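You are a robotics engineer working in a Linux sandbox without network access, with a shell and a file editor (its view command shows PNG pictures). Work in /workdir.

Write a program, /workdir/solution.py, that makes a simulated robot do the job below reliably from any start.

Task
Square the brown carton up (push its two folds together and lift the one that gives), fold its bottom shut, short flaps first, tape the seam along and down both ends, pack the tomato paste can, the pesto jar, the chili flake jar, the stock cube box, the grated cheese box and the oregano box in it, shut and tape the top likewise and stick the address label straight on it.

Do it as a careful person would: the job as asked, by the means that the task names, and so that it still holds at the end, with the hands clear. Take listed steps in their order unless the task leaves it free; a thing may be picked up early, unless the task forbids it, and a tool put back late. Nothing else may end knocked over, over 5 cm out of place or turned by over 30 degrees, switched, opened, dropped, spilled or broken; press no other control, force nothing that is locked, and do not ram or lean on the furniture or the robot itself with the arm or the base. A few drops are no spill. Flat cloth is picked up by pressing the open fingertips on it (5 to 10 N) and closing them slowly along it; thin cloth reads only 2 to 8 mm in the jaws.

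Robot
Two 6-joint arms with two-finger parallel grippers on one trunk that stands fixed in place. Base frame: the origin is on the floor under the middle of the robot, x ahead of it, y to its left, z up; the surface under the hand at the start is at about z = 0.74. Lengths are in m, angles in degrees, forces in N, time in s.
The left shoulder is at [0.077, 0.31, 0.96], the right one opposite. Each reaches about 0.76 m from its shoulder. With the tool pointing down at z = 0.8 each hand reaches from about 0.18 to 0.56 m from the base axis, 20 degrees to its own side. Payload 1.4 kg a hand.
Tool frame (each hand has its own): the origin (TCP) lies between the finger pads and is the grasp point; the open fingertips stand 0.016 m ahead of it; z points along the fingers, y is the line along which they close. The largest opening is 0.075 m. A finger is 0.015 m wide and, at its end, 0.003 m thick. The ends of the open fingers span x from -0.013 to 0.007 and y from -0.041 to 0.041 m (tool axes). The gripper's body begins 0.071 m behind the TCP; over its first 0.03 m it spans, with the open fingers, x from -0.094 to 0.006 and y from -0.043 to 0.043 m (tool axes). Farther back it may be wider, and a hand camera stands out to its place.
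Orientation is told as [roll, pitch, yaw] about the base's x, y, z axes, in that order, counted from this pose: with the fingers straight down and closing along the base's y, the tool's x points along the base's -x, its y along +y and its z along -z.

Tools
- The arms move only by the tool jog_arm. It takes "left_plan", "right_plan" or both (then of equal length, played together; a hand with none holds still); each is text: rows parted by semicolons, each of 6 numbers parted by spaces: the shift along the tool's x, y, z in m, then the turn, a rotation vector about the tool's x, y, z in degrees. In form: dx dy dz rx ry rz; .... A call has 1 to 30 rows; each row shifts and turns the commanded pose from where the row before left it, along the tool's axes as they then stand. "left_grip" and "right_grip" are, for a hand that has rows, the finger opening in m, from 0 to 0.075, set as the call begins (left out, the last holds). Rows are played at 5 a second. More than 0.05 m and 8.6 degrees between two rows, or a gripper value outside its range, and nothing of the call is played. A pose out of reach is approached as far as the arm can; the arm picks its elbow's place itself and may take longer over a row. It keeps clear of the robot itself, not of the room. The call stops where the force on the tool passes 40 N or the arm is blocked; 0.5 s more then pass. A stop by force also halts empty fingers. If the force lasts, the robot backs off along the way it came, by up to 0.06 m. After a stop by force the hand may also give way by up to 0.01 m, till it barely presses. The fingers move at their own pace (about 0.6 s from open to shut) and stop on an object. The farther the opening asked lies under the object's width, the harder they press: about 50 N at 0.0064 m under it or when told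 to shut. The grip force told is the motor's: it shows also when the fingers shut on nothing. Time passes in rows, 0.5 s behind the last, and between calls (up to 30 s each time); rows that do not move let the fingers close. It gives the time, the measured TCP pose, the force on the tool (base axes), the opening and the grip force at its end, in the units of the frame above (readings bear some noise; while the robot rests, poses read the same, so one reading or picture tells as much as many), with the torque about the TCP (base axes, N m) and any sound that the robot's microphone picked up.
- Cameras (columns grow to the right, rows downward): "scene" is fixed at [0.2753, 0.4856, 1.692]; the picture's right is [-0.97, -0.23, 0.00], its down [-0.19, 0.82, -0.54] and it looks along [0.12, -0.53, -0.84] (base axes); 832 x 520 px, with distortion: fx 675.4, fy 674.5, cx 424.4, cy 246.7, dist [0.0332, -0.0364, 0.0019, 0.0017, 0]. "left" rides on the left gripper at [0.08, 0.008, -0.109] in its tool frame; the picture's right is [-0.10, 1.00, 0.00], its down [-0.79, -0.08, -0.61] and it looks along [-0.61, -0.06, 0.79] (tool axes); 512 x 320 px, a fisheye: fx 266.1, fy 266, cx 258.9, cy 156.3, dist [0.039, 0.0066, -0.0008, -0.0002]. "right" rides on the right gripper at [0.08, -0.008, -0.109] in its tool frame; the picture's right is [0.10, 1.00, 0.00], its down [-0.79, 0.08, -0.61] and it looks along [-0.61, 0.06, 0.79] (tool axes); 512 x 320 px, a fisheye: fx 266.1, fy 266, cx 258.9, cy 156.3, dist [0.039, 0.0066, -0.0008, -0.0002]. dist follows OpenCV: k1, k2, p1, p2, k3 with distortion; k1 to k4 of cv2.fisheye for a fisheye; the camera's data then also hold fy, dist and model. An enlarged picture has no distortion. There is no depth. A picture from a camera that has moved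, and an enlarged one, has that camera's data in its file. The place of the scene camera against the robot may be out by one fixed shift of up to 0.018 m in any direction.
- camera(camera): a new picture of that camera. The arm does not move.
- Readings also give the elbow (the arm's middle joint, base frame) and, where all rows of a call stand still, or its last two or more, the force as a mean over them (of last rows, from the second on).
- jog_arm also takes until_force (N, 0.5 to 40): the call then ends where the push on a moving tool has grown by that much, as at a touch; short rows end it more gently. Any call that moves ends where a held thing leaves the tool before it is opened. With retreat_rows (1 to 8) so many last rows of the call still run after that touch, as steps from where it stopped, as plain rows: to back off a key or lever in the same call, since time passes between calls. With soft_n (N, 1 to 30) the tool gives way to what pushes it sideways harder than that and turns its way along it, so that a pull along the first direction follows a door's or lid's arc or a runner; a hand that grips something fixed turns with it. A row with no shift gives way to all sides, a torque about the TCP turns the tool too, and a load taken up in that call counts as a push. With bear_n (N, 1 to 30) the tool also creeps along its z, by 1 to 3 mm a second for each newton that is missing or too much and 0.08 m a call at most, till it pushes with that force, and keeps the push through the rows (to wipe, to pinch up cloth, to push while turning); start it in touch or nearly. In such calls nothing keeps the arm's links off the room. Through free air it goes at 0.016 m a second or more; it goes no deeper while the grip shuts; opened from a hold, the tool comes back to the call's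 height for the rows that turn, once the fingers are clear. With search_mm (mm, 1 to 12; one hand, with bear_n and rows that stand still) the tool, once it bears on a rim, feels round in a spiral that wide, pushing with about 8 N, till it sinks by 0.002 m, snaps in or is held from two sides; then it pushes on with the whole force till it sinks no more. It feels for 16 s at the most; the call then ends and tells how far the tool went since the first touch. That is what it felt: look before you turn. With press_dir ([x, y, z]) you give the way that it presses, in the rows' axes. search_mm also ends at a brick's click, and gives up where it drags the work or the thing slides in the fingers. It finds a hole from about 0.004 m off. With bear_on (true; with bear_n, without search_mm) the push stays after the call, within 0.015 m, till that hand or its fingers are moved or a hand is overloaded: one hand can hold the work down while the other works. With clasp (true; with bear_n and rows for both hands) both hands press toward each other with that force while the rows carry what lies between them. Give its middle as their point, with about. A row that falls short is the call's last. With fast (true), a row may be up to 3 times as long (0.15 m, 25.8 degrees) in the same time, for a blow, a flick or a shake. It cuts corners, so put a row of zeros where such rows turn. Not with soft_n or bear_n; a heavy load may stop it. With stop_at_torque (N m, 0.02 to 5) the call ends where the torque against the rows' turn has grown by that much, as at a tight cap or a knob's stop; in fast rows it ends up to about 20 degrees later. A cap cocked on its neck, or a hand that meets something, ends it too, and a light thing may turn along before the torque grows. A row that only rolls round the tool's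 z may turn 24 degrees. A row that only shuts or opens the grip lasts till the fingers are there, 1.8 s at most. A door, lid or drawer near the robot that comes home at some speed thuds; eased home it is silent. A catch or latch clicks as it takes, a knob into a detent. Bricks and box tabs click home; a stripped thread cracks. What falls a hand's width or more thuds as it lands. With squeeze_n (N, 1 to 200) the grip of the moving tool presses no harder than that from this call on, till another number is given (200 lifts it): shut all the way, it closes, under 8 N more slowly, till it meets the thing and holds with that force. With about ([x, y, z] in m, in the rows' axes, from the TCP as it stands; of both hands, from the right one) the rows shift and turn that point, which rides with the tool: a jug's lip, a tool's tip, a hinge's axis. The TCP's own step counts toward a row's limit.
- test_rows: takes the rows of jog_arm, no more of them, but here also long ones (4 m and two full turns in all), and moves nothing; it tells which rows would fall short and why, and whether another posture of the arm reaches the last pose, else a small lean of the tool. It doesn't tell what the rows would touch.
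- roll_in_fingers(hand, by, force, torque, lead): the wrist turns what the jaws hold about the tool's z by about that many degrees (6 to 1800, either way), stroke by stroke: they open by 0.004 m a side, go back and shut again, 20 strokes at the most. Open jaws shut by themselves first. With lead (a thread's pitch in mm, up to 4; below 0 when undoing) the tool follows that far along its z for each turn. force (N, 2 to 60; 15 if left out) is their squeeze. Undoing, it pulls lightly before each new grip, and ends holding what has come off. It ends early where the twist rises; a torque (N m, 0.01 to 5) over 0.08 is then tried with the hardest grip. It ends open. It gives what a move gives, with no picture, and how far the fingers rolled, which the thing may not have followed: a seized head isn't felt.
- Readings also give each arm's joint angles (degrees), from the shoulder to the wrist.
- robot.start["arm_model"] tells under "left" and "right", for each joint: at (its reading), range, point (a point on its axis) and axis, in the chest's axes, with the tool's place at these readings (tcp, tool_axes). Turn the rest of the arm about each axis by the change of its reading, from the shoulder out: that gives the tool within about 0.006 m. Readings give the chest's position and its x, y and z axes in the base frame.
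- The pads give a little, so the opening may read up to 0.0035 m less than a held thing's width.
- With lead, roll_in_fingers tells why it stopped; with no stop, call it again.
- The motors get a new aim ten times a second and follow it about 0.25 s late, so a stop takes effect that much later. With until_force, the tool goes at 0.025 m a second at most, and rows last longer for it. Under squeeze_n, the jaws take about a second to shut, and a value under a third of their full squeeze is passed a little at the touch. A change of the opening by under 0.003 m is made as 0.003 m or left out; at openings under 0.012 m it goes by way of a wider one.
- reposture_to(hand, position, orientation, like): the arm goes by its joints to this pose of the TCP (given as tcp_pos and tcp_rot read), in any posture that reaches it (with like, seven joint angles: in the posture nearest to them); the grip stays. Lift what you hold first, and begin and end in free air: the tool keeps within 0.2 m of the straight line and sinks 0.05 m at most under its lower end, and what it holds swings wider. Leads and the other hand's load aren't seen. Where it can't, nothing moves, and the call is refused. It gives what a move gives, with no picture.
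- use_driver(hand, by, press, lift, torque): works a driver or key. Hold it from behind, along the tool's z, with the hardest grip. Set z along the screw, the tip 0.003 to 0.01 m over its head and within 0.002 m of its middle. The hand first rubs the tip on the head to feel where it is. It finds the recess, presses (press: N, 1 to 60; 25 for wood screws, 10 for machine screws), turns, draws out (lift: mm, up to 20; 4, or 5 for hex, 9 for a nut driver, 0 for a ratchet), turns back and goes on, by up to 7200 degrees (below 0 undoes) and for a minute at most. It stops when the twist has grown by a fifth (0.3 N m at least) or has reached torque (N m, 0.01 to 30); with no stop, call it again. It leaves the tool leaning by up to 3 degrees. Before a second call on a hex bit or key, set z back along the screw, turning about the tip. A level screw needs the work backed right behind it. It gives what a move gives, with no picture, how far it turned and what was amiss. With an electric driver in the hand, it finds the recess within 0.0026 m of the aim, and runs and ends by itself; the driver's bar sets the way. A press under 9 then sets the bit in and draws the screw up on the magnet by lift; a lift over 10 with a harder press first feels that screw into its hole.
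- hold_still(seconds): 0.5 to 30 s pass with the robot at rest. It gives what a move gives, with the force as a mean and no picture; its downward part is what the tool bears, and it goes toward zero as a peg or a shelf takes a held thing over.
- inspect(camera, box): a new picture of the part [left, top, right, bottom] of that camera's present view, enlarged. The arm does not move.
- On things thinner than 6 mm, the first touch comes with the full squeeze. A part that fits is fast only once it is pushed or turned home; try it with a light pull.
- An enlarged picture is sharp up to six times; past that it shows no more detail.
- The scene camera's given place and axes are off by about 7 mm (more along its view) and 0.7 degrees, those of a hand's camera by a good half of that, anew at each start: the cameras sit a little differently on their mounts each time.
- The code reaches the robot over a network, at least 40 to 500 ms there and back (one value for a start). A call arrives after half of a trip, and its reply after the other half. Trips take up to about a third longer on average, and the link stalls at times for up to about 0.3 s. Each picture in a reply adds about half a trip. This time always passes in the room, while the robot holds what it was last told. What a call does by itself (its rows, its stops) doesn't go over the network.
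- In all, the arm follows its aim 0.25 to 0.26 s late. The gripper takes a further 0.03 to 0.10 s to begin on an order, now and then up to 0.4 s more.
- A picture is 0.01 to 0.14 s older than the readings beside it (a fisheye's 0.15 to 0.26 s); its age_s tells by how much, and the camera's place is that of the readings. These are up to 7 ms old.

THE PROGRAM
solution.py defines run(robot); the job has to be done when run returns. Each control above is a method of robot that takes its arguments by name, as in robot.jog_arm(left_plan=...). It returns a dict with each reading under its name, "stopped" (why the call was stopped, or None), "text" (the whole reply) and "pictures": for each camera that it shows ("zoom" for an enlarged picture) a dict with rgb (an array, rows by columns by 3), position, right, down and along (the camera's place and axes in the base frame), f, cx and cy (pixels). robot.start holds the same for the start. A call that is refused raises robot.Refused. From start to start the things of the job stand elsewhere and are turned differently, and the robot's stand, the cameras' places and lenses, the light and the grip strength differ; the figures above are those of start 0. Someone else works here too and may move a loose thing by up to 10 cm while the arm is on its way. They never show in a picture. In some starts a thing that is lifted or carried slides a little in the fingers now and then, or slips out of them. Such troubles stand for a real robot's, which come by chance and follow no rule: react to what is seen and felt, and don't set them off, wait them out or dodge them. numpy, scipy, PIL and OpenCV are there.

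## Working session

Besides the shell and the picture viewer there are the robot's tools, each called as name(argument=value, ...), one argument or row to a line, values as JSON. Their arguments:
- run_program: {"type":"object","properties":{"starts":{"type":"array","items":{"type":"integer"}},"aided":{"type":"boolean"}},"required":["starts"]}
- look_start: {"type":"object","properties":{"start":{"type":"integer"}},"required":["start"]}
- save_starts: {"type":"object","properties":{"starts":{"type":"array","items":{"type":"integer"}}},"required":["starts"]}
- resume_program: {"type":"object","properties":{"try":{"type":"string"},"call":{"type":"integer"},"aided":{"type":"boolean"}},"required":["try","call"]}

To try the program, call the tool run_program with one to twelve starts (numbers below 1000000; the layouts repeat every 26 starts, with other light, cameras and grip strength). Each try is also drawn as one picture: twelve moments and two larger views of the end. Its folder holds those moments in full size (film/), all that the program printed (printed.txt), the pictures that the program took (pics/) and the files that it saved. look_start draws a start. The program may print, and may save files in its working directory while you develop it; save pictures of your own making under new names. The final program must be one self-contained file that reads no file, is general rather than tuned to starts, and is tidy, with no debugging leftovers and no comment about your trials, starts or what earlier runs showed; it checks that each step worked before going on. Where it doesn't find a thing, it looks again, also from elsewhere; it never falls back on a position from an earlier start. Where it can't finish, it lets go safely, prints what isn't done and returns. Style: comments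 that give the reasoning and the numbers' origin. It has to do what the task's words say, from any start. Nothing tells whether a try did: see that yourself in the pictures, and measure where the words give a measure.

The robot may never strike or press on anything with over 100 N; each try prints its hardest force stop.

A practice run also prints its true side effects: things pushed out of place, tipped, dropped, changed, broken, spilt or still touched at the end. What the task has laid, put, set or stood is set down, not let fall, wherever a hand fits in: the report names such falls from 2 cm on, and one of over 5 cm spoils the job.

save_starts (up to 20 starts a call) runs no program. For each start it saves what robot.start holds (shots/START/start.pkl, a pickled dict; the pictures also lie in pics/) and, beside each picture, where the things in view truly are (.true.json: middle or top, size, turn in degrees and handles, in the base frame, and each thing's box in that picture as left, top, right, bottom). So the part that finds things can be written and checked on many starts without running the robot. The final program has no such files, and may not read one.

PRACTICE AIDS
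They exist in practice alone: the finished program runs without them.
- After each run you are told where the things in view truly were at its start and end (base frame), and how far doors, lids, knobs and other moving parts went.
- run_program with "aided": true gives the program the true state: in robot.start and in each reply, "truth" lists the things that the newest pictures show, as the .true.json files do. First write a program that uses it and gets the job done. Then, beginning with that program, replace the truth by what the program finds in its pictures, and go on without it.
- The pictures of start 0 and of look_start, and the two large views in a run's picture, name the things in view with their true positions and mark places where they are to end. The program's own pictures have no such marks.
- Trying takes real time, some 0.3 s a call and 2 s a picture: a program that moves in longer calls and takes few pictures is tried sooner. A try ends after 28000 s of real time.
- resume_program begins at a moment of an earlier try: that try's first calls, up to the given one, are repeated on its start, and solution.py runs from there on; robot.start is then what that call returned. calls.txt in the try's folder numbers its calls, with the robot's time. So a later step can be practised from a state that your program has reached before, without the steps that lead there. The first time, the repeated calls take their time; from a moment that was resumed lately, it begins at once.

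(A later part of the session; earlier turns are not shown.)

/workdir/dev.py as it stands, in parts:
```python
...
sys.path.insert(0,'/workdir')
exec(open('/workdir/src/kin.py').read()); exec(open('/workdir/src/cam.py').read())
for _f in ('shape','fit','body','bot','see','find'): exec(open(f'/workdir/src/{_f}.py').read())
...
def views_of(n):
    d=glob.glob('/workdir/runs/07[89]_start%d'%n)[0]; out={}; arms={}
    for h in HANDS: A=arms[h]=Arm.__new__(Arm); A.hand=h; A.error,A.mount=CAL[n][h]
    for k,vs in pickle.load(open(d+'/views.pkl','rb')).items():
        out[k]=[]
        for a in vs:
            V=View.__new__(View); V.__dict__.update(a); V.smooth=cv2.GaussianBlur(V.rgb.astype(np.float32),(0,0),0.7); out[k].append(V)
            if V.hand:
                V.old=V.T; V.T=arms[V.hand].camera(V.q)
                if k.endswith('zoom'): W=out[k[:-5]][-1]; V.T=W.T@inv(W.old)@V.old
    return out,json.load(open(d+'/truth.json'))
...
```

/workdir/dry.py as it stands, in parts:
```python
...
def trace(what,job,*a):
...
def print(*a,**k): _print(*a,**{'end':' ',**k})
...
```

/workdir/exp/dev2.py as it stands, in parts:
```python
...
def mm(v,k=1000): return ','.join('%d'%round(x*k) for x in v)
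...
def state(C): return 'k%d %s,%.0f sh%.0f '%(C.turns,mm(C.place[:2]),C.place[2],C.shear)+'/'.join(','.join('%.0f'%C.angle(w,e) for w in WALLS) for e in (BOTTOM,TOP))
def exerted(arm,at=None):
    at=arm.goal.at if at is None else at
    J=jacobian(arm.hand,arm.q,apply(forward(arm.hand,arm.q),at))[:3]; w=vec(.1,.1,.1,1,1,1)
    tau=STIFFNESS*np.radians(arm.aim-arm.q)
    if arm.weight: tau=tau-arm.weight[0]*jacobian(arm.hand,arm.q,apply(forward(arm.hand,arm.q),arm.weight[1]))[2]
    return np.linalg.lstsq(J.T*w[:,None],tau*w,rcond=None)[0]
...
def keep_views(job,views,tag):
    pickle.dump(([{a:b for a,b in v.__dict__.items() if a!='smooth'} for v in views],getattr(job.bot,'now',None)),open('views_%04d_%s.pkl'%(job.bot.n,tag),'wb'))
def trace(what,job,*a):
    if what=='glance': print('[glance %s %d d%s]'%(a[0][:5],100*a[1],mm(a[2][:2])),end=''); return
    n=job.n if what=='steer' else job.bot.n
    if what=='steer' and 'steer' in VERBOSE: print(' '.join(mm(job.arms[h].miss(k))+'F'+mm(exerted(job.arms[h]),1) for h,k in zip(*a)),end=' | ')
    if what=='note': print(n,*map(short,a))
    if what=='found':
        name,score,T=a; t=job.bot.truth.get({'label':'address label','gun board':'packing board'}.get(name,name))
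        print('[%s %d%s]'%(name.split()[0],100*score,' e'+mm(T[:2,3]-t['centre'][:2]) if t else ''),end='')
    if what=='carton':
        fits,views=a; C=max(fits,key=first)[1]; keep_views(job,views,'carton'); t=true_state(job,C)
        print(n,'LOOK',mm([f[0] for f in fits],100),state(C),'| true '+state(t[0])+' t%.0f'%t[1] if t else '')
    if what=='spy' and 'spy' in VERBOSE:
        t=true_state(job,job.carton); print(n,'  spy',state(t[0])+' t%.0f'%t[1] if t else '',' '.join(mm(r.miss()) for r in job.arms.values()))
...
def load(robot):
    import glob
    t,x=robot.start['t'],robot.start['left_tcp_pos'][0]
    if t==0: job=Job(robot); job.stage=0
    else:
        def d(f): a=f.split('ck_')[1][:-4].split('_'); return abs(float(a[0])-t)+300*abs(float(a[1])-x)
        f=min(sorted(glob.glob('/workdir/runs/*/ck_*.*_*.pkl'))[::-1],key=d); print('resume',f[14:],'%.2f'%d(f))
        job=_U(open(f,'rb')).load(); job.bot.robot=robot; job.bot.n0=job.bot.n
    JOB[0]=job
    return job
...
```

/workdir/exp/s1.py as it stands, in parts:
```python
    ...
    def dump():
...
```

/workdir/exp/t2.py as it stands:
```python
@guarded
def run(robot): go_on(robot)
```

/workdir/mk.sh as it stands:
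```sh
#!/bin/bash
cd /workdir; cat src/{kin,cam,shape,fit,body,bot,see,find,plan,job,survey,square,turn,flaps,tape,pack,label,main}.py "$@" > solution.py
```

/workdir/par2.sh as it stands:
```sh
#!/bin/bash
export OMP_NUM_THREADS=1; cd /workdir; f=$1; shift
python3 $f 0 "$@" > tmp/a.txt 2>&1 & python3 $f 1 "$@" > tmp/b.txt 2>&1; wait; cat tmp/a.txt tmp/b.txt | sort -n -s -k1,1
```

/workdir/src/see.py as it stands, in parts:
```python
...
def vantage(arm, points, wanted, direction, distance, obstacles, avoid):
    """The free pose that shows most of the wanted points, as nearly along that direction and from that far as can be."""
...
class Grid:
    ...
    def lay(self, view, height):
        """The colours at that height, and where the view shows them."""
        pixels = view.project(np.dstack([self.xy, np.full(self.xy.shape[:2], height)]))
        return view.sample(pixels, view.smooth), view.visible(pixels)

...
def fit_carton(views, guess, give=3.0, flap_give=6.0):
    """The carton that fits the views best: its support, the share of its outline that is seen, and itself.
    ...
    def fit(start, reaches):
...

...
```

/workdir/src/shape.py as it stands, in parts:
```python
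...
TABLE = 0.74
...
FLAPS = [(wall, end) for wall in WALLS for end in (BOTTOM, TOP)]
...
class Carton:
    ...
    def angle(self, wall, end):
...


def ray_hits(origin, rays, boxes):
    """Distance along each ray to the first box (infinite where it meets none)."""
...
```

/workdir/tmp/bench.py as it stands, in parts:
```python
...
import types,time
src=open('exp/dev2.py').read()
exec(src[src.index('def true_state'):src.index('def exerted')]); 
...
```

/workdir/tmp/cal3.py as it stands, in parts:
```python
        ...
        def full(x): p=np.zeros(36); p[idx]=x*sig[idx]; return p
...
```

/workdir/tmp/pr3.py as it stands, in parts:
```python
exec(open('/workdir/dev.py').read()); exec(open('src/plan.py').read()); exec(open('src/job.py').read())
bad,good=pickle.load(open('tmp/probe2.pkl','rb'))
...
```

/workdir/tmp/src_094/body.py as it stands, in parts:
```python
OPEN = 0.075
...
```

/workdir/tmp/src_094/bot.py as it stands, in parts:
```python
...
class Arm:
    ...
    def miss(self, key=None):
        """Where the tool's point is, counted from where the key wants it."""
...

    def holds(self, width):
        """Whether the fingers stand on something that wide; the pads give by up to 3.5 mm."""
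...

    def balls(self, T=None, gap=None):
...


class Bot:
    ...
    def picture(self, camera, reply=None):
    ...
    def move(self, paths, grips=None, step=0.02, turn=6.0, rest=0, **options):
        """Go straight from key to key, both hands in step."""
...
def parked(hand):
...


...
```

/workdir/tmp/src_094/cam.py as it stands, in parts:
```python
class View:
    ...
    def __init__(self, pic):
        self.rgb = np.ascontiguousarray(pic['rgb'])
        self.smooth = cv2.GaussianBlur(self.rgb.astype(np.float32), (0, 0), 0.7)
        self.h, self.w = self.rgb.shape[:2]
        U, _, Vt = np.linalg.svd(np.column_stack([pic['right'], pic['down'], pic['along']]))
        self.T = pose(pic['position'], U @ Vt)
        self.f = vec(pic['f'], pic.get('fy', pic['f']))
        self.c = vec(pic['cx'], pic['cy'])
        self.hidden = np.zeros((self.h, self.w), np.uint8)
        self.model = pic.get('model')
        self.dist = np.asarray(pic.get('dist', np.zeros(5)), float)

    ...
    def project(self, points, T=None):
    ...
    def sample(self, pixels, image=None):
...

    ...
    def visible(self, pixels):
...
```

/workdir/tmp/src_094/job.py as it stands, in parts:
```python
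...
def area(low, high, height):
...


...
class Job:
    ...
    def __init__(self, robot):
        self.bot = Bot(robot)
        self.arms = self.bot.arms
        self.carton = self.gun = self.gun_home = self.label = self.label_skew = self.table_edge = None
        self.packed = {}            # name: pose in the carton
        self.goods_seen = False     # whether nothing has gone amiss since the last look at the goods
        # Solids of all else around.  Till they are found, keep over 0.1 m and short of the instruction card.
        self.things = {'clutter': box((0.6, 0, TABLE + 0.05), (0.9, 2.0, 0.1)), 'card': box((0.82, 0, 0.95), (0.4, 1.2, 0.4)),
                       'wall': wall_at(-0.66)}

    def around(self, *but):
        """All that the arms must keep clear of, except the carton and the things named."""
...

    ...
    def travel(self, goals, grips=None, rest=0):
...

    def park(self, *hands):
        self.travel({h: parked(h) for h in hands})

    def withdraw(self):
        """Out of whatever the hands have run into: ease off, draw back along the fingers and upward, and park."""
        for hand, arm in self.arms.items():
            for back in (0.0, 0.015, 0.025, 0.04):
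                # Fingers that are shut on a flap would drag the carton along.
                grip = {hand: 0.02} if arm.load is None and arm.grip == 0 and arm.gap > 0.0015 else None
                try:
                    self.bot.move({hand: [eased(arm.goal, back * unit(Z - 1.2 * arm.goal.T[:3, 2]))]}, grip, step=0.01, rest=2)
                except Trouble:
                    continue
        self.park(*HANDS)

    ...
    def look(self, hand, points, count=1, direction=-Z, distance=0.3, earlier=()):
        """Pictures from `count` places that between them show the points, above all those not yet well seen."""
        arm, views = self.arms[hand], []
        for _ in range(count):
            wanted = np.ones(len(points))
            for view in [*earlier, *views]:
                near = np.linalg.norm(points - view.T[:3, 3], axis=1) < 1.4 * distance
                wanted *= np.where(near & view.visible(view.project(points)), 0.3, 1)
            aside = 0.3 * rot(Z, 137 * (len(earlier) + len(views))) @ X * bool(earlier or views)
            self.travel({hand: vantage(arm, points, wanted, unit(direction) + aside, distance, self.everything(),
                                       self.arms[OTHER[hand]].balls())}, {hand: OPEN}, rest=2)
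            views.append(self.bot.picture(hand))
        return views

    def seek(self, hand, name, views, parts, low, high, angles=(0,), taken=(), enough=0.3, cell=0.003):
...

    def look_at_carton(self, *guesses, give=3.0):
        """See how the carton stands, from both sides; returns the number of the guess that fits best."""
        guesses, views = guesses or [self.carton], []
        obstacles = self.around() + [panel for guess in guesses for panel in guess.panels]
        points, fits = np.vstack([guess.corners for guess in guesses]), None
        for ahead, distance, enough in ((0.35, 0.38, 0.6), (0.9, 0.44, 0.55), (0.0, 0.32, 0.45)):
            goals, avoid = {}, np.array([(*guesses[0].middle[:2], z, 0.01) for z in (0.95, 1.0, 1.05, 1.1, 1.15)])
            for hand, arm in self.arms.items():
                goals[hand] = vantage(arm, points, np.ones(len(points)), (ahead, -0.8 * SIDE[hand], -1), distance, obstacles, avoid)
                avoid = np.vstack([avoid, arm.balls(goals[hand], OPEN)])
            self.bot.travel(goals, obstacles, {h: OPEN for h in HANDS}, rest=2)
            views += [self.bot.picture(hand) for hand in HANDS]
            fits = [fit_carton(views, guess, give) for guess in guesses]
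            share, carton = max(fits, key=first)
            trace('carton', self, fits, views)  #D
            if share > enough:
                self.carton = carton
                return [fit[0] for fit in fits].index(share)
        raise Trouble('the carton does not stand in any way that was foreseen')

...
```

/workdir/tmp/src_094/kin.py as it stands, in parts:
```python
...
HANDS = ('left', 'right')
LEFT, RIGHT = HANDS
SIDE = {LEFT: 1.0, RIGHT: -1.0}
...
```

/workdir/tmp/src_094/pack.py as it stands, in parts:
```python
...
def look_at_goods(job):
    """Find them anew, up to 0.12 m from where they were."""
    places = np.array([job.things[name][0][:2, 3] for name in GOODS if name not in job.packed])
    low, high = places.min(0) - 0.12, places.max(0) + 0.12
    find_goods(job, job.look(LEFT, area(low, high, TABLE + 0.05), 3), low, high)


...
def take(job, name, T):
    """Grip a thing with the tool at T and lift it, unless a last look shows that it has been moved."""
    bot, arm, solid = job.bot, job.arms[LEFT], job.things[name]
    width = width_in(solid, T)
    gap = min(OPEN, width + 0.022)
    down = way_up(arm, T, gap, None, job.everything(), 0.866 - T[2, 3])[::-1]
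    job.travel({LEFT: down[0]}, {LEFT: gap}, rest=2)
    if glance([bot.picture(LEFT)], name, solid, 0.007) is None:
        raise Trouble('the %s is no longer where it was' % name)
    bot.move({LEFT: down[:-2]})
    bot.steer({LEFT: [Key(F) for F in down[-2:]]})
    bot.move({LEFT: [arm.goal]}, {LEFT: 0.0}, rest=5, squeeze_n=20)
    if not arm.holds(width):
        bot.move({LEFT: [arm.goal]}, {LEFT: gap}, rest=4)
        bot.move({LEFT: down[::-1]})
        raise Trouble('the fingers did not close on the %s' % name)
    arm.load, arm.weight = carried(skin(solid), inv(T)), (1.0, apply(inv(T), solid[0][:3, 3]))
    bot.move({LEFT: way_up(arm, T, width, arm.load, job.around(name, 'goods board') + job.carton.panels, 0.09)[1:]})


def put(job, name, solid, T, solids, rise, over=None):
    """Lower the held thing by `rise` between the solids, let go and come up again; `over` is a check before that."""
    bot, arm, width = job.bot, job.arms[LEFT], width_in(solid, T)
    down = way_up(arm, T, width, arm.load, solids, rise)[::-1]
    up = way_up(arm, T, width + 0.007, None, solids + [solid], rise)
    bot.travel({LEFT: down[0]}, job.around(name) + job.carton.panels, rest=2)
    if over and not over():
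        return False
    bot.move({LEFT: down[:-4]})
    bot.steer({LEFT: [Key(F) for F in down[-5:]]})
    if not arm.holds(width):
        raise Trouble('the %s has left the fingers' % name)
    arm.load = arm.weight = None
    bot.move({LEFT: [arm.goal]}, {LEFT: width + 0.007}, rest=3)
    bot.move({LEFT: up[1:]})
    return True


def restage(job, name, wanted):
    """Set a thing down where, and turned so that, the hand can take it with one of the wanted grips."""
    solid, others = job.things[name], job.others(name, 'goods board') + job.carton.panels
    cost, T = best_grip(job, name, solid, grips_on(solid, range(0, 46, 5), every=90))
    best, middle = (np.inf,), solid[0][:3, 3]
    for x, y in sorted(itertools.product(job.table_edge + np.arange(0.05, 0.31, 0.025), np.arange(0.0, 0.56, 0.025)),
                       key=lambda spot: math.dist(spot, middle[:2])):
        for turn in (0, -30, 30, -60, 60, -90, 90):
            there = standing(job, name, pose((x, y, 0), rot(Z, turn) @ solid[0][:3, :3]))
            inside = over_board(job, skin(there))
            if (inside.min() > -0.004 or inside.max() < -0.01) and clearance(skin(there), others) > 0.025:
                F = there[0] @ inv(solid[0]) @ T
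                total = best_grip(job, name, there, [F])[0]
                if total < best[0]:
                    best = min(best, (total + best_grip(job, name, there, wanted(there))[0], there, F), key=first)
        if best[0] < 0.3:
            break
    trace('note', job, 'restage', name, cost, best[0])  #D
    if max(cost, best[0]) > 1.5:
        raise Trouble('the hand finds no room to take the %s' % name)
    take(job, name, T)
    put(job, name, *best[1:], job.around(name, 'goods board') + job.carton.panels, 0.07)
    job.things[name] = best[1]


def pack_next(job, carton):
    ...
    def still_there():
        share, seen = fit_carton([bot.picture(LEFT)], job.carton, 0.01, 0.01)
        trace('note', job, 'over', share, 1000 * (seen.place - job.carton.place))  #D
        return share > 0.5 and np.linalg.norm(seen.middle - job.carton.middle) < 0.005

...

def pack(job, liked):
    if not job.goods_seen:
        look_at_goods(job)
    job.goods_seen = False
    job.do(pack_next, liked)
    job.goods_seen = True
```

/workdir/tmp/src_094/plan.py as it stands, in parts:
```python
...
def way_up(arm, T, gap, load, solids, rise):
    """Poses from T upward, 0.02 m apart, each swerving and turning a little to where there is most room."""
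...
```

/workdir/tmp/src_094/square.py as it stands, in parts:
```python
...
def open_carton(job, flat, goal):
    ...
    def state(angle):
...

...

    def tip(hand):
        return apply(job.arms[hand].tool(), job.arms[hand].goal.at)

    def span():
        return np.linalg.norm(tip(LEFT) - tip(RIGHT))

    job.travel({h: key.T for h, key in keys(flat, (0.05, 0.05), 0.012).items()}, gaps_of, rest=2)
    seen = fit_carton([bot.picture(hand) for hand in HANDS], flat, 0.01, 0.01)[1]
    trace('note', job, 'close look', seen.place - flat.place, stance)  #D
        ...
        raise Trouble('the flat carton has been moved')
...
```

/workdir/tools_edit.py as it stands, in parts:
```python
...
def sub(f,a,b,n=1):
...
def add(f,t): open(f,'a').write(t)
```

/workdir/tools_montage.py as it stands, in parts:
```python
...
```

```bash
cd /workdir && python3 - <<'E'
from tools_edit import *
sub('src/cam.py','''        self.hidden = np.zeros((self.h, self.w), np.uint8)
''','''        self.hidden, self.screens = np.zeros((self.h, self.w), np.uint8), []       # what blocks the sight: pixels, boxes
''')
add('src/cam.py','''    def shows(self, points):
        sight = points.reshape(-1, 3) - self.T[:3, 3]
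        return self.visible(self.project(points)) & (ray_hits(self.T[:3, 3], sight, self.screens) > 1).reshape(points.shape[:-1])
''')
s=open('src/cam.py').read().replace('\n\n\n    def shows','\n\n    def shows'); open('src/cam.py','w').write(s)
sub('src/see.py','''        pixels = view.project(np.dstack([self.xy, np.full(self.xy.shape[:2], height)]))
        return view.sample(pixels, view.smooth), view.visible(pixels)''','''        points = np.dstack([self.xy, np.full(self.xy.shape[:2], height)])
        return view.sample(view.project(points), view.smooth), view.shows(points)''')
sub('src/job.py','''np.where(near & view.visible(view.project(points)), 0.3, 1)''','''np.where(near & view.shows(points), 0.3, 1)''')
sub('src/job.py','''            views.append(self.bot.picture(hand))
''','''            views.append(self.bot.picture(hand))
            views[-1].screens = self.carton.panels if self.carton else []
''')
sub('src/job.py','''        """See how the carton stands, from both sides; returns the number of the guess that fits best."""
        guesses, views = guesses or [self.carton], []
''','''        """See with the empty hands how the carton stands, in one of the ways guessed."""
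        guesses, views, hands = guesses or [self.carton], [], [h for h in HANDS if self.arms[h].load is None]
''')
sub('src/job.py','''        points, fits = np.vstack([guess.corners for guess in guesses]), None
        for ahead, distance, enough in ((0.35, 0.38, 0.6), (0.9, 0.44, 0.55), (0.0, 0.32, 0.45)):
            goals, avoid = {}, np.array([(*guesses[0].middle[:2], z, 0.01) for z in (0.95, 1.0, 1.05, 1.1, 1.15)])
            for hand, arm in self.arms.items():
                goals[hand] = vantage(arm, points, np.ones(len(points)), (ahead, -0.8 * SIDE[hand], -1), distance, obstacles, avoid)
                avoid = np.vstack([avoid, arm.balls(goals[hand], OPEN)])
            self.bot.travel(goals, obstacles, {h: OPEN for h in HANDS}, rest=2)
            views += [self.bot.picture(hand) for hand in HANDS]
            fits = [fit_carton(views, guess, give) for guess in guesses]
            share, carton = max(fits, key=first)
            trace('carton', self, fits, views)  #D
            if share > enough:
                self.carton = carton
                return [fit[0] for fit in fits].index(share)
''','''        points = np.vstack([guess.corners for guess in guesses])
        self.park(*(h for h in HANDS if h not in hands))
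        for ahead, distance, enough in ((0.35, 0.38, 0.72), (0.9, 0.44, 0.66), (0.0, 0.32, 0.55)):
            goals, avoid = {}, np.array([(*guesses[0].middle[:2], z, 0.01) for z in (0.95, 1.0, 1.05, 1.1, 1.15)])
            avoid = np.vstack([avoid] + [self.arms[h].balls() for h in HANDS if h not in hands])
            for hand in hands:
                goals[hand] = vantage(self.arms[hand], points, np.ones(len(points)), (ahead, -0.8 * SIDE[hand], -1), distance, obstacles, avoid)
                avoid = np.vstack([avoid, self.arms[hand].balls(goals[hand], OPEN)])
            self.bot.travel(goals, obstacles, {h: OPEN for h in hands}, rest=2)
            views += [self.bot.picture(hand) for hand in hands]
            fits = [fit_carton(views, guess) for guess in guesses]
            _, share, carton = max(fits, key=first)
            trace('carton', self, fits, views)  #D
            if share > enough and len(views) > 1:
                self.carton = carton
                return
''')
sub('src/job.py','def look_at_carton(self, *guesses, give=3.0):','def look_at_carton(self, *guesses):')
sub('src/job.py','''        self.travel({h: parked(h) for h in hands})''','''        if hands:
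            self.travel({h: parked(h) for h in hands})''')
sub('src/job.py','''        for hand, arm in self.arms.items():
            for back in''','''        for hand, arm in self.arms.items():
            if arm.gap < 0.003:
                arm.load = arm.weight = None
            for back in''')
sub('src/job.py','''        self.goods_seen = False ''','''        self.taken = None           # name of the one in the left hand, and the tool's pose where it was gripped
        self.goods_seen = False ''')
sub('src/square.py','flat, 0.01, 0.01)[1]','flat, 0.01, 0.01)[2]')
sub('src/pack.py','''job.look(LEFT, area(low, high, TABLE + 0.05), 3), low''','''job.look(LEFT, area(low, high, TABLE + 0.05), 3, (0, -0.2, -1)), low''')
sub('src/pack.py','''    if not arm.holds(width):
        bot.move({LEFT: [arm.goal]}, {LEFT: gap}, rest=4)''','''    trace('note', job, 'grip', 1000 * (arm.gap - width), 1000 * arm.miss())  #D
    if not arm.holds(width):
        bot.move({LEFT: [arm.goal]}, {LEFT: gap}, rest=4)''')
sub('src/pack.py','''    bot.move({LEFT: way_up(arm, T, width, arm.load, job.around(name, 'goods board')''','''    job.taken = name, T
    bot.move({LEFT: way_up(arm, T, width, arm.load, job.around(name, 'goods board')''')
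sub('src/pack.py','''    arm.load = arm.weight = None
    bot.move({LEFT: [arm.goal]}, {LEFT: width + 0.007}''','''    trace('note', job, 'put', 1000 * (arm.gap - width), 1000 * arm.miss())  #D
    arm.load = arm.weight = job.taken = None
    bot.move({LEFT: [arm.goal]}, {LEFT: width + 0.007}''')
sub('src/pack.py','''        share, seen = fit_carton([bot.picture(LEFT)], job.carton, 0.01, 0.01)
        trace('note', job, 'over', share, 1000 * (seen.place - job.carton.place))  #D
        return share > 0.5 and np.linalg.norm(seen.middle - job.carton.middle) < 0.005''','''        views = [bot.picture(LEFT)]
        _, share, seen = fit_carton(views, job.carton, 0.01, 1.0)
        trace('over', job, views, share, seen)  #D
        return share > 0.6 and np.linalg.norm(seen.middle - job.carton.middle) < 0.006 and abs(seen.place[2] - job.carton.place[2]) < 3''')
sub('src/pack.py','''def pack(job, liked):
''','''def pack(job, liked):
    if job.arms[LEFT].load is not None:
        name, T = job.taken
        put(job, name, job.things[name], T, job.around(name, 'goods board') + job.carton.panels, 0.07)
''')
sub('src/pack.py','max(cost, best[0]) > 1.5','max(cost, best[0]) > 2')
sub('exp/dev2.py','''fits,views=a; C=max(fits,key=first)[1]; keep''','''fits,views=a; _,sh,C=max(fits,key=first); keep''')
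sub('exp/dev2.py','''print(n,'LOOK',mm([f[0] for f in fits],100),state(C),'| true '+state(t[0])+' t%.0f'%t[1] if t else '')''','''print(n,'LOOK%d'%(100*sh),mm([f[0] for f in fits],1),state(C),off(C,t))
    if what=='over':
        views,sh,C=a; keep_views(job,views,'over'); pickle.dump((job.carton.place,job.carton.shear,job.carton.flaps),open('over_%04d.pkl'%n,'wb')); print('[over %d d%s]'%(100*sh,mm((C.place-job.carton.place)*(1,1,.001))),end='')''')
sub('exp/dev2.py','def exerted','''def off(C,t):
    if not t: return ''
    d=np.abs(np.r_[(C.place-t[0].place)*(250,250,.5),(C.shear-t[0].shear)/4,[(C.angle(*f)-t[0].angle(*f))/9 for f in FLAPS],t[1]/3])
    return '| TRUE '+state(t[0])+' t%.0f'%t[1] if d.max()>1 else ''
def exerted''')
sub('exp/dev2.py',"job.bot.n0=job.bot.n","job.bot.n0=job.bot.n; job.__dict__.setdefault('taken',None)")
sub('exp/dev2.py',"if a!='smooth'}","if a not in('smooth','screens')}")
s=open('dev.py').read().replace("V.smooth=cv2","V.screens=[]; V.smooth=cv2"); open('dev.py','w').write(s)
E
grep -n "fit_carton\|look_at_carton\|picture" dry.py; cat tmp/p1.py
```

```text
14:Bot.follow=_follow; Bot.wait=lambda s,t:None; Bot.picture=lambda s,*a:None
18:def fit_carton(views,guess,*a): return 0.9,guess
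exec(open('/workdir/dry.py').read())
dry(through)
```

```bash
cd /workdir && sed -i 's/return 0.9,guess/return 99,0.9,guess/' dry.py && cat dry.py | cut -c1-220 && timeout 500 ./par2.sh tmp/p1.py 12 2 | cut -c1-400
```

```text
# dry run header: the real steps, routes and reach checks, with no robot and all sensing taken as fine
import re
_src=open('/workdir/off.py').read()
SENSED=['the fingertips met no carton','a fingertip has missed its fold','neither fold gives','the carton has slipped','the fingers have missed']
def _open(f):
    s=open(f).read()
    for m in SENSED: s=re.sub(r"raise Trouble\('%s.*"%m,'pass',s)
    return s
exec(_src.replace("compile(open(f'/workdir/src/{_f}.py').read()","compile(_open(f'/workdir/src/{_f}.py')"))
def _follow(self,aims,grips=None,*a,**k):
    for h,g in (grips or {}).items(): self.arms[h].grip=self.arms[h].gap=g
    for h,q in aims.items(): self.arms[h].aim=q[-1]
    self.n=getattr(self,'n',0)+1
Bot.follow=_follow; Bot.wait=lambda s,t:None; Bot.picture=lambda s,*a:None
_tool=Arm.tool
Arm.tool=lambda self,q=None,error=None: self.goal.T if q is None and hasattr(self,'goal') else _tool(self,q,error)
Arm.holds=lambda s,w:True
def fit_carton(views,guess,*a): return 99,0.9,guess
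find_gun=find_label=find_goods=lambda *a:None
def glance(views,name,solid,reach): return solid[0]
def label_near(views,edge,*a): return 1,edge
def find(*a): return 1,None
_look=Job.look
Job.look=lambda s,h,p,count=1,**k:_look(s,h,p,1,**k)
_play=Bot.follow
def _f2(self,aims,grips=None,*a,**k):
    _play(self,aims,grips)
    for h,g in (grips or {}).items():
        if g==0 and k.get('squeeze_n'): self.arms[h].gap=0.022 if h==RIGHT else 0.045
Bot.follow=_f2
NOTE={'slide','tumble'}
def trace(what,job,*a):
    if what=='note' and a[0]=='restage': print('RS',a[1][:4],'%.1f %.1f;'%a[2:]); return
    if what=='note' and a[0] in('over','label seen'): return
    if what=='note' and (a[0] in NOTE or len(a)==3 and isinstance(a[2],float) and np.shape(a[1])==(3,)):
        print(*['(%d,%d,%d)'%tuple(np.rint(x*[100,100,1])) if isinstance(x,np.ndarray) else '%.2f'%x if isinstance(x,float) else x[:6] for x in (a[0],a[-2],a[-1])],end='; ')
_print=print
def print(*a,**k): _print(*a,**{'end':' ',**k})
def through(job,a=1,b=99):
    job.bot.robot.Refused=KeyError; del_=job.things.pop('clutter',None)
    for i,(name,done,attempt) in list(enumerate(stages(job)))[a:b+1]:
        if not accomplish(job,done,attempt): print('GAVE UP',name); return
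def dry(steps,layouts=None):
    for n in (layouts or [int(a) for a in sys.argv[2:]] or LAY)[int(sys.argv[1])::2]:
        job=lay(n); t0=time.time(); print(n)
        for h,arm in job.arms.items(): arm.goal=Key(parked(h))
        try: steps(job)
        except Trouble as t: print('TROUBLE',t)
        except Exception: import traceback; print(' | '.join(l.strip()[:110] for l in traceback.format_exc().splitlines() if '^' not in l)[-330:])
        print('%.0fs'%(time.time()-t0),end='\n',flush=True)
2 openin (46,-22,-13) 0.93; tip_ov (46,-22,-19) 0.74; tumble (43,-6,0) 0.74; fold (43,-6,0) 0.47; fold (43,-6,0) -0.61; slide (45,-12,36) 0.64; fold (45,-12,36) 0.64; points, 2, distance=0.26), job.gun[:2, 3] - 0.13, job.gun[:2, 3] + 0.13) | File "<string>", line 24, in <lambda> | File "/workdir/src/job.py", line 116, in look | views[-1].screens = self.carton.panels if self.carton else [] | Attrib
12 openin (50,-5,25) 0.35; slide (52,-6,0) 0.61; openin (52,-6,0) 0.61; tip_ov (52,-6,0) 0.74; tumble (42,-6,0) 0.74; fold (42,-6,0) 0.47; fold (42,-6,0) -0.21; slide (44,-12,36) 0.64; fold (44,-12,36) 0.64; points, 2, distance=0.26), job.gun[:2, 3] - 0.13, job.gun[:2, 3] + 0.13) | File "<string>", line 24, in <lambda> | File "/workdir/src/job.py", line 116, in look | views[-1].screens = self.cart
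```

```bash
cd /workdir && sed -i 's/Bot.picture=lambda s,\*a:None/Bot.picture=lambda s,*a:type("V",(),{})()/' dry.py && timeout 560 ./par2.sh tmp/p1.py 12 2 | cut -c170-900 && ./mk.sh exp/dev2.py exp/t2.py
```

```text
pe (45,-12,36) 1.00; tip_ov (45,-12,36) 1.63; tumble (51,-12,24) 1.63; tip_ov (51,-12,24) 0.70; tumble (35,-4,0) 0.70; _the_goods())) for name in GO | File "/workdir/src/pack.py", line 210, in pack | look_at_goods(job) | File "/workdir/src/pack.py", line 52, in look_at_goods | find_goods(job, job.look(LEFT, area(low, high, TABLE + 0.05), 3, (0, -0.2, -1)), low, high) | TypeError: <lambda>() takes from 3 to 4 positional arguments but 5 were given 51s
4,-12,36) 0.64; fold (44,-12,36) 0.64; tape (44,-12,36) 1.00; tip_ov (44,-12,36) 1.50; tumble (52,-12,24) 1.50; tip_ov (52,-12,24) 0.54; tumble (32,6,0) 0.54; _the_goods())) for name in GO | File "/workdir/src/pack.py", line 210, in pack | look_at_goods(job) | File "/workdir/src/pack.py", line 52, in look_at_goods | find_goods(job, job.look(LEFT, area(low, high, TABLE + 0.05), 3, (0, -0.2, -1)), low, high) | TypeError: <lambda>() takes from 3 to 4 positional arguments but 5 were given 53s
```

```bash
cd /workdir && sed -i 's/Job.look=lambda s,h,p,count=1,\*\*k:_look(s,h,p,1,\*\*k)/Job.look=lambda s,h,p,count=1,*a,**k:_look(s,h,p,1,*a,**k)/' dry.py && timeout 575 ./par2.sh tmp/p1.py 12 2 | sed 's/.*tumble//; s/pack_n ([-0-9,]*)//g' | cut -c1-500; ./mk.sh exp/dev2.py exp/t2.py
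```

```text
 (35,-4,0) 0.70;  2.00; RS stoc 1.6 0.2;  2.00; RS grat 0.0 0.0;  2.00; RS toma 0.3 0.1;  2.00;  2.00;  2.00; fold (35,-4,0) 1.04; close_ (35,-4,0) -0.54; slide (43,-7,24) 0.83; close_ (43,-7,24) 0.83; tape (43,-7,24) -2.91; slide (53,-9,18) 1.00; tape (53,-9,18) 1.00; stick_ (53,-9,18) 0.90; 135s
 (32,6,0) 0.54;  2.00;  2.00;  2.00;  2.00;  2.00;  2.00; fold (32,6,0) 1.04; close_ (32,6,0) -1.64; slide (44,-6,24) 0.82; close_ (44,-6,24) 0.82; tape (44,-6,24) -2.90; slide (54,-9,18) 0.73; tape (54,-9,18) 0.73; stick_ (54,-9,18) 0.90; 124s
```

resume_program(
  try="094_start12",
  call=315,
  aided=true,
)

```text
start 12: the program ran to its end; ended at 1553 s after 329 calls; force stops 0; side effects: none; picture: runs/095_start12/film.png
truly, at the start (base frame, m): brown carton middle [0.463, 0.03, 0.742], turned -65.0 degrees; tomato paste can middle [0.362, 0.371, 0.78], turned -94.0 degrees; brown carton inside top [0.422, 0.011, 0.828], turned -65.0 degrees; pesto jar middle [0.46, 0.373, 0.782], turned -89.0 degrees; chili flake jar middle [0.558, 0.374, 0.784], turned -84.0 degrees; stock cube box middle [0.364, 0.271, 0.764], turned -90.0 degrees; grated cheese box middle [0.462, 0.273, 0.778], turned -85.0 degrees; oregano box middle [0.56, 0.274, 0.774], turned -91.0 degrees; address label middle [0.554, -0.37, 0.815], turned -80.0 degrees; brown carton left bottom flap middle [0.366, 0.024, 0.749], turned to 0.0 degrees (shut 90.0, open 0.0); brown carton front bottom flap middle [0.377, -0.01, 0.742], turned to 0.0 degrees (shut 90.0, open 0.0); brown carton back bottom flap middle [0.448, -0.164, 0.752], turned to 0.0 degrees (shut 90.0, open 0.0); brown carton left wall middle [0.448, 0.062, 0.749], turned to 2.0 degrees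 (shut 90.0, open 0.0); brown carton back wall middle [0.534, -0.125, 0.752], turned to 178.0 degrees (shut 90.0, open 0.0); goods board middle [0.461, 0.323, 0.744], turned -89.0 degrees; brown carton left top flap middle [0.53, 0.099, 0.749], turned to 0.0 degrees (shut 90.0, open 0.0)
truly, at the end (base frame, m): brown carton middle [0.619, -0.072, 0.792], turned -74.0 degrees; address label middle [0.491, -0.104, 0.845], turned 18.0 degrees; red tape gun middle [0.402, -0.469, 0.778], turned 85.0 degrees; packing board middle [0.399, -0.466, 0.744], turned -94.0 degrees; goods board middle [0.461, 0.323, 0.744], turned -89.0 degrees; label feeder middle [0.58, -0.365, 0.777], turned -80.0 degrees; brown carton right top flap middle [0.557, -0.173, 0.839], turned to 89.8 degrees (shut 90.0, open 0.0); brown carton back top flap middle [0.494, -0.11, 0.843], turned to 90.1 degrees (shut 90.0, open 0.0); brown carton back wall middle [0.453, -0.122, 0.792], turned to 90.6 degrees (shut 90.0, open 0.0); brown carton right wall middle [0.57, -0.214, 0.792], turned to 89.4 degrees (shut 90.0, open 0.0)
truly, parts that move: brown carton left bottom flap turns from 90 (shut) to 0 (open) degrees: 0 at the start, -1.2 to 147.2 on the way, 89.7 at the end; brown carton front bottom flap turns from 90 (shut) to 0 (open) degrees: 0 at the start, 0 to 90.3 on the way, 90 at the end; brown carton back bottom flap turns from 90 (shut) to 0 (open) degrees: 0 at the start, 0 to 90.3 on the way, 90 at the end; brown carton left wall turns from 90 (shut) to 0 (open) degrees: 2 at the start, 2 to 135 on the way, 89.4 at the end; brown carton back wall turns from 90 (shut) to 0 (open) degrees: 178 at the start, 45 to 178 on the way, 90.6 at the end; brown carton left top flap turns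 from 90 (shut) to 0 (open) degrees: 0 at the start, 0 to 106.6 on the way, 89.8 at the end; brown carton front top flap turns from 90 (shut) to 0 (open) degrees: 0 at the start, -1.5 to 90.3 on the way, 90.1 at the end; brown carton back top flap turns from 90 (shut) to 0 (open) degrees: 0 at the start, 0 to 90.3 on the way, 90.1 at the end
```

```bash
cd /workdir && cut -c1-250 runs/095_start12/out.txt
```

```text
resume 094_start12/ck_767.20_0.3547.pkl 0.46
315 pack_next (0.35,0.0565,0.318) 2
[glance grate 65 d0,0]322 grip -45 (1.27,-1.44,2.02)
Backing off: the fingers did not close on the grated cheese box
336 LOOK85 92 k3 350,58,0 sh89 90,90,90,90/-0,1,1,1 
[chili 59 e0,4][grated 62 e1,4][pesto 60 e0,3][tomato 35 e-1,1][oregano 58 e-2,2]343 pack_next (0.35,0.0582,0.0272) 2
[glance grate 64 d0,0]350 grip -0.6 (0.0685,0.404,1.42)
[over 68 d-3,-2,-1]359 put -0.6 (1.82,-0.816,1.05)
[glance grate 68 d3,1]== 10 pack the grated cheese box: call 363 t 890 cpu 17
363 pack_next (0.35,0.0582,0.0272) 2
[glance tomat 37 d1,1]370 grip -0.5 (1.73,-0.321,1.16)
[over 85 d0,-2,0]380 put -0.8 (2.31,-0.65,1.22)
[glance tomat 37 d0,0]== 11 pack the tomato paste can: call 384 t 945 cpu 26
384 pack_next (0.35,0.0582,0.0272) 2
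[glance pesto 66 d2,-2]392 grip -0.7 (1.91,1.37,0.934)
[over 68 d-2,-2,0]401 put -2.9 (3.16,-2.01,5.08)
[glance pesto 39 d1,1]== 12 pack the pesto jar: call 405 t 1002 cpu 36
405 pack_next (0.35,0.0582,0.0272) 2
[glance orega 63 d0,0]412 grip -1.2 (1.35,-0.927,0.495)
[over 92 d-1,0,0]421 put -1.2 (0.758,-0.746,1.21)
[glance orega 51 d1,-1]== 13 pack the oregano box: call 425 t 1054 cpu 47
425 pack_next (0.35,0.0582,0.0272) 2
[glance chili 48 d0,2]432 grip -1.7 (2.24,-1.25,1.07)
[over 97 d-2,-4,-1]441 put -1.7 (1.54,-0.642,-0.796)
[glance chili 47 d1,1]== 14 pack the chili flake jar: call 445 t 1106 cpu 57
445 fold (0.35,0.0582,0.0272) 1.06
465 LOOK75 81,30 k3 350,59,-0 sh90 90,90,90,90/0,65,1,67 
== 15 fold the short top flaps: call 465 t 1149 cpu 60
465 close_top (0.35,0.0593,-0.341) -1.45
465 slide (0.442,-0.06,24) 0.817
469 felt {-0.00339 -0.00245}
476 LOOK90 134,129 k3 459,-75,24 sh90 90,90,90,90/0,62,1,67 
476 close_top (0.459,-0.0752,24) 0.563
514 LOOK90 176,-68 k3 460,-77,24 sh89 90,90,90,90/53,88,53,87 
== 16 fold the long top flaps: call 514 t 1273 cpu 93
[tape 73]518 tape (0.46,-0.0769,24.4) -2.78
518 slide (0.542,-0.09,18) 0.686
522 felt {-0.000667 -0.00461}
529 LOOK86 123,122 k3 539,-96,17 sh89 90,90,90,90/53,88,51,87 
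529 tape (0.539,-0.0965,16.6) 0.686
<594 snap>605 LOOK91 92,8 k3 538,-96,17 sh88 90,90,90,90/90,90,90,90 
== 17 tape the top: call 605 t 1456 cpu 101
[label 55 e2,3]609 stick_label (0.538,-0.0962,16.6) 0.9
609 label 38 20
639 LOOK85 90 k3 538,-97,16 sh89 90,90,90,90/90,90,90,90 
643 label seen 0.78797454 2
== 19 stick the label on: call 643 t 1547 cpu 103
END
```

View /workdir/runs/095_start12/film.png

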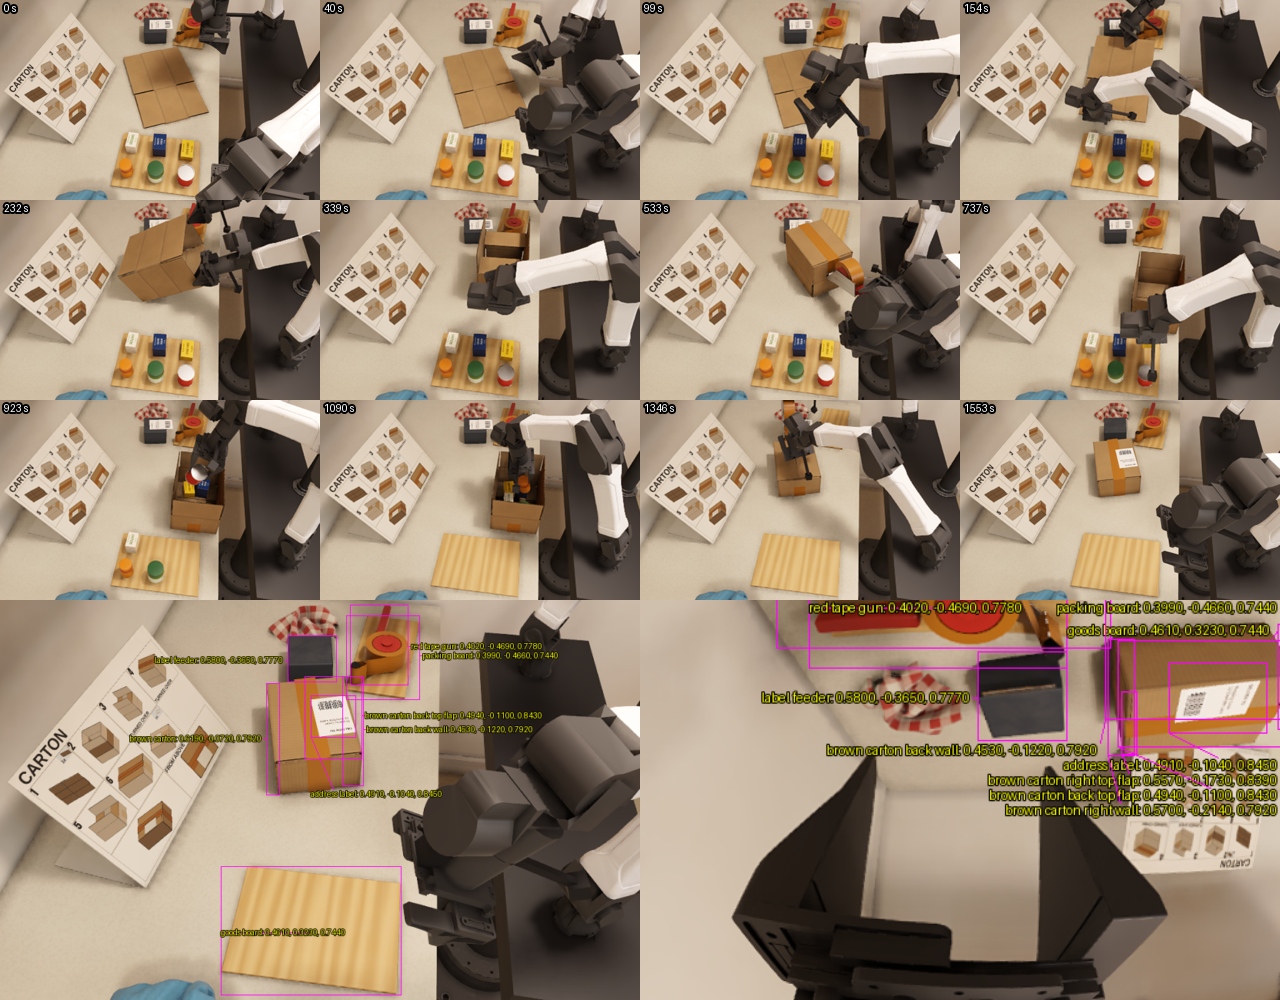

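```bash
cd /workdir && python3 - <<'E'
from dev import *
for f in sorted(glob.glob('runs/095_start12/views_03[3-5]*'))+sorted(glob.glob('runs/094_start12/views_0[23]*')):
    T=pickle.load(open(f,'rb'))[1]
    if 'grated cheese box' in T: print(f[5:],np.round(T['grated cheese box']['centre'],3))
E
ls runs/095_start12/pics | head -12; sed -n 1,12p runs/095_start12/calls.txt | cut -c1-100; cat show.sh
```

```text
095_start12/views_0336_carton.pkl [0.397 0.309 0.778]
095_start12/views_0353_over.pkl [0.337 0.008 0.973]
094_start12/views_0247_carton.pkl [0.462 0.273 0.778]
094_start12/views_0259_carton.pkl [0.462 0.273 0.778]
094_start12/views_0289_carton.pkl [0.462 0.273 0.778]
094_start12/views_0336_carton.pkl [0.397 0.309 0.778]
094_start12/views_0355_carton.pkl [0.302 0.045 0.768]
094_start12/views_0373_carton.pkl [0.3   0.047 0.768]
094_start12/views_0397_carton.pkl [0.3   0.047 0.768]
362_left.json
362_left.png
366_left.json
366_left.png
383_left.json
383_left.png
384_right.json
384_right.png
387_left.json
387_left.png
390_left.json
390_left.png
1 1.0 s jog_arm
2 4.0 s jog_arm
3 4.4 s camera
4 5.0 s camera
5 5.7 s camera
6 11.5 s jog_arm
7 11.9 s camera
8 14.7 s jog_arm
9 15.1 s camera
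10 20.5 s jog_arm
11 20.9 s camera
12 23.9 s jog_arm
#!/bin/bash
d=$(/workdir/last.sh); echo $d; tail -${1:-30} $d/out.txt | cut -c1-${2:-220}
```

```bash
cd /workdir && cat > an.py <<'E'
#!/usr/bin/env python3
# anomalies of the newest run (or the one named), one block a start
import sys,glob,re,os
runs=sorted(glob.glob('/workdir/runs/*'),key=lambda f:int(os.path.basename(f).split('_')[0]))
tag=sys.argv[1] if len(sys.argv)>1 and sys.argv[1]!='-' else os.path.basename(runs[-1]).split('_')[0]
limit=int(sys.argv[2]) if len(sys.argv)>2 else 7
for d in sorted((r for r in runs if os.path.basename(r).startswith(tag)),key=lambda f:int(f.split('start')[1])):
    if not os.path.exists(d+'/out.txt'): print(d,'no log'); continue
    st=0; out=[]; end=''; n='0'; looks=0; skew=''; t=''
    for l in open(d+'/out.txt',errors='replace'):
        l=l.strip(); m=re.search(r'== (\d+) .*call (\d+) t (\d+)',l)
        k=re.search(r'(?:^|[\]>])(\d+) \w',l); n=k.group(1) if k else n
        for s in re.findall(r'<(\d+ (?!snap)[^>]*)>',l): out.append('s%d <%s>'%(st,s))
        l=re.sub(r'\[[^\]]*\]|<[^>]*>','',l)
        if m: st=int(m.group(1))+1; n=m.group(2); t=m.group(3)
        if 'label seen' in l: skew='skew '+l.split()[-1]
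        if 'TRUE' in l: out.append('s%d '%st+l.replace('90,90,90,90','T'))
        elif re.search('Backing off|FAILED|GAVE|  ! ',l): out.append('s%d @%s '%(st,n)+l.replace('Backing off: ','').replace('the ','')[:230 if 'FAILED' in l else 80])
        if l.endswith('END'): end='END'
    s=int(d.split('start')[1]); print('#%d L%d %s t%s %s'%(s,s%26,end or 'stopped s%d'%st,t,skew))
    seen=[]
    for o in out:
        key=re.sub(r'[-\d.]+','',o[3:])+o[:3]
        if seen and seen[-1][0]==key: seen[-1][2]+=1
        else: seen.append([key,o,1])
    for _,o,c in seen[:limit]: print('  ',o[:240],'x%d'%c if c>1 else '')
    if len(seen)>limit: print('   ...',len(seen)-limit,'more; last:',seen[-1][1][:160])
E
chmod +x an.py; ./an.py 095
```

```text
#12 L12 END t1547 skew 2
   s0 @322 fingers did not close on grated cheese box 
```

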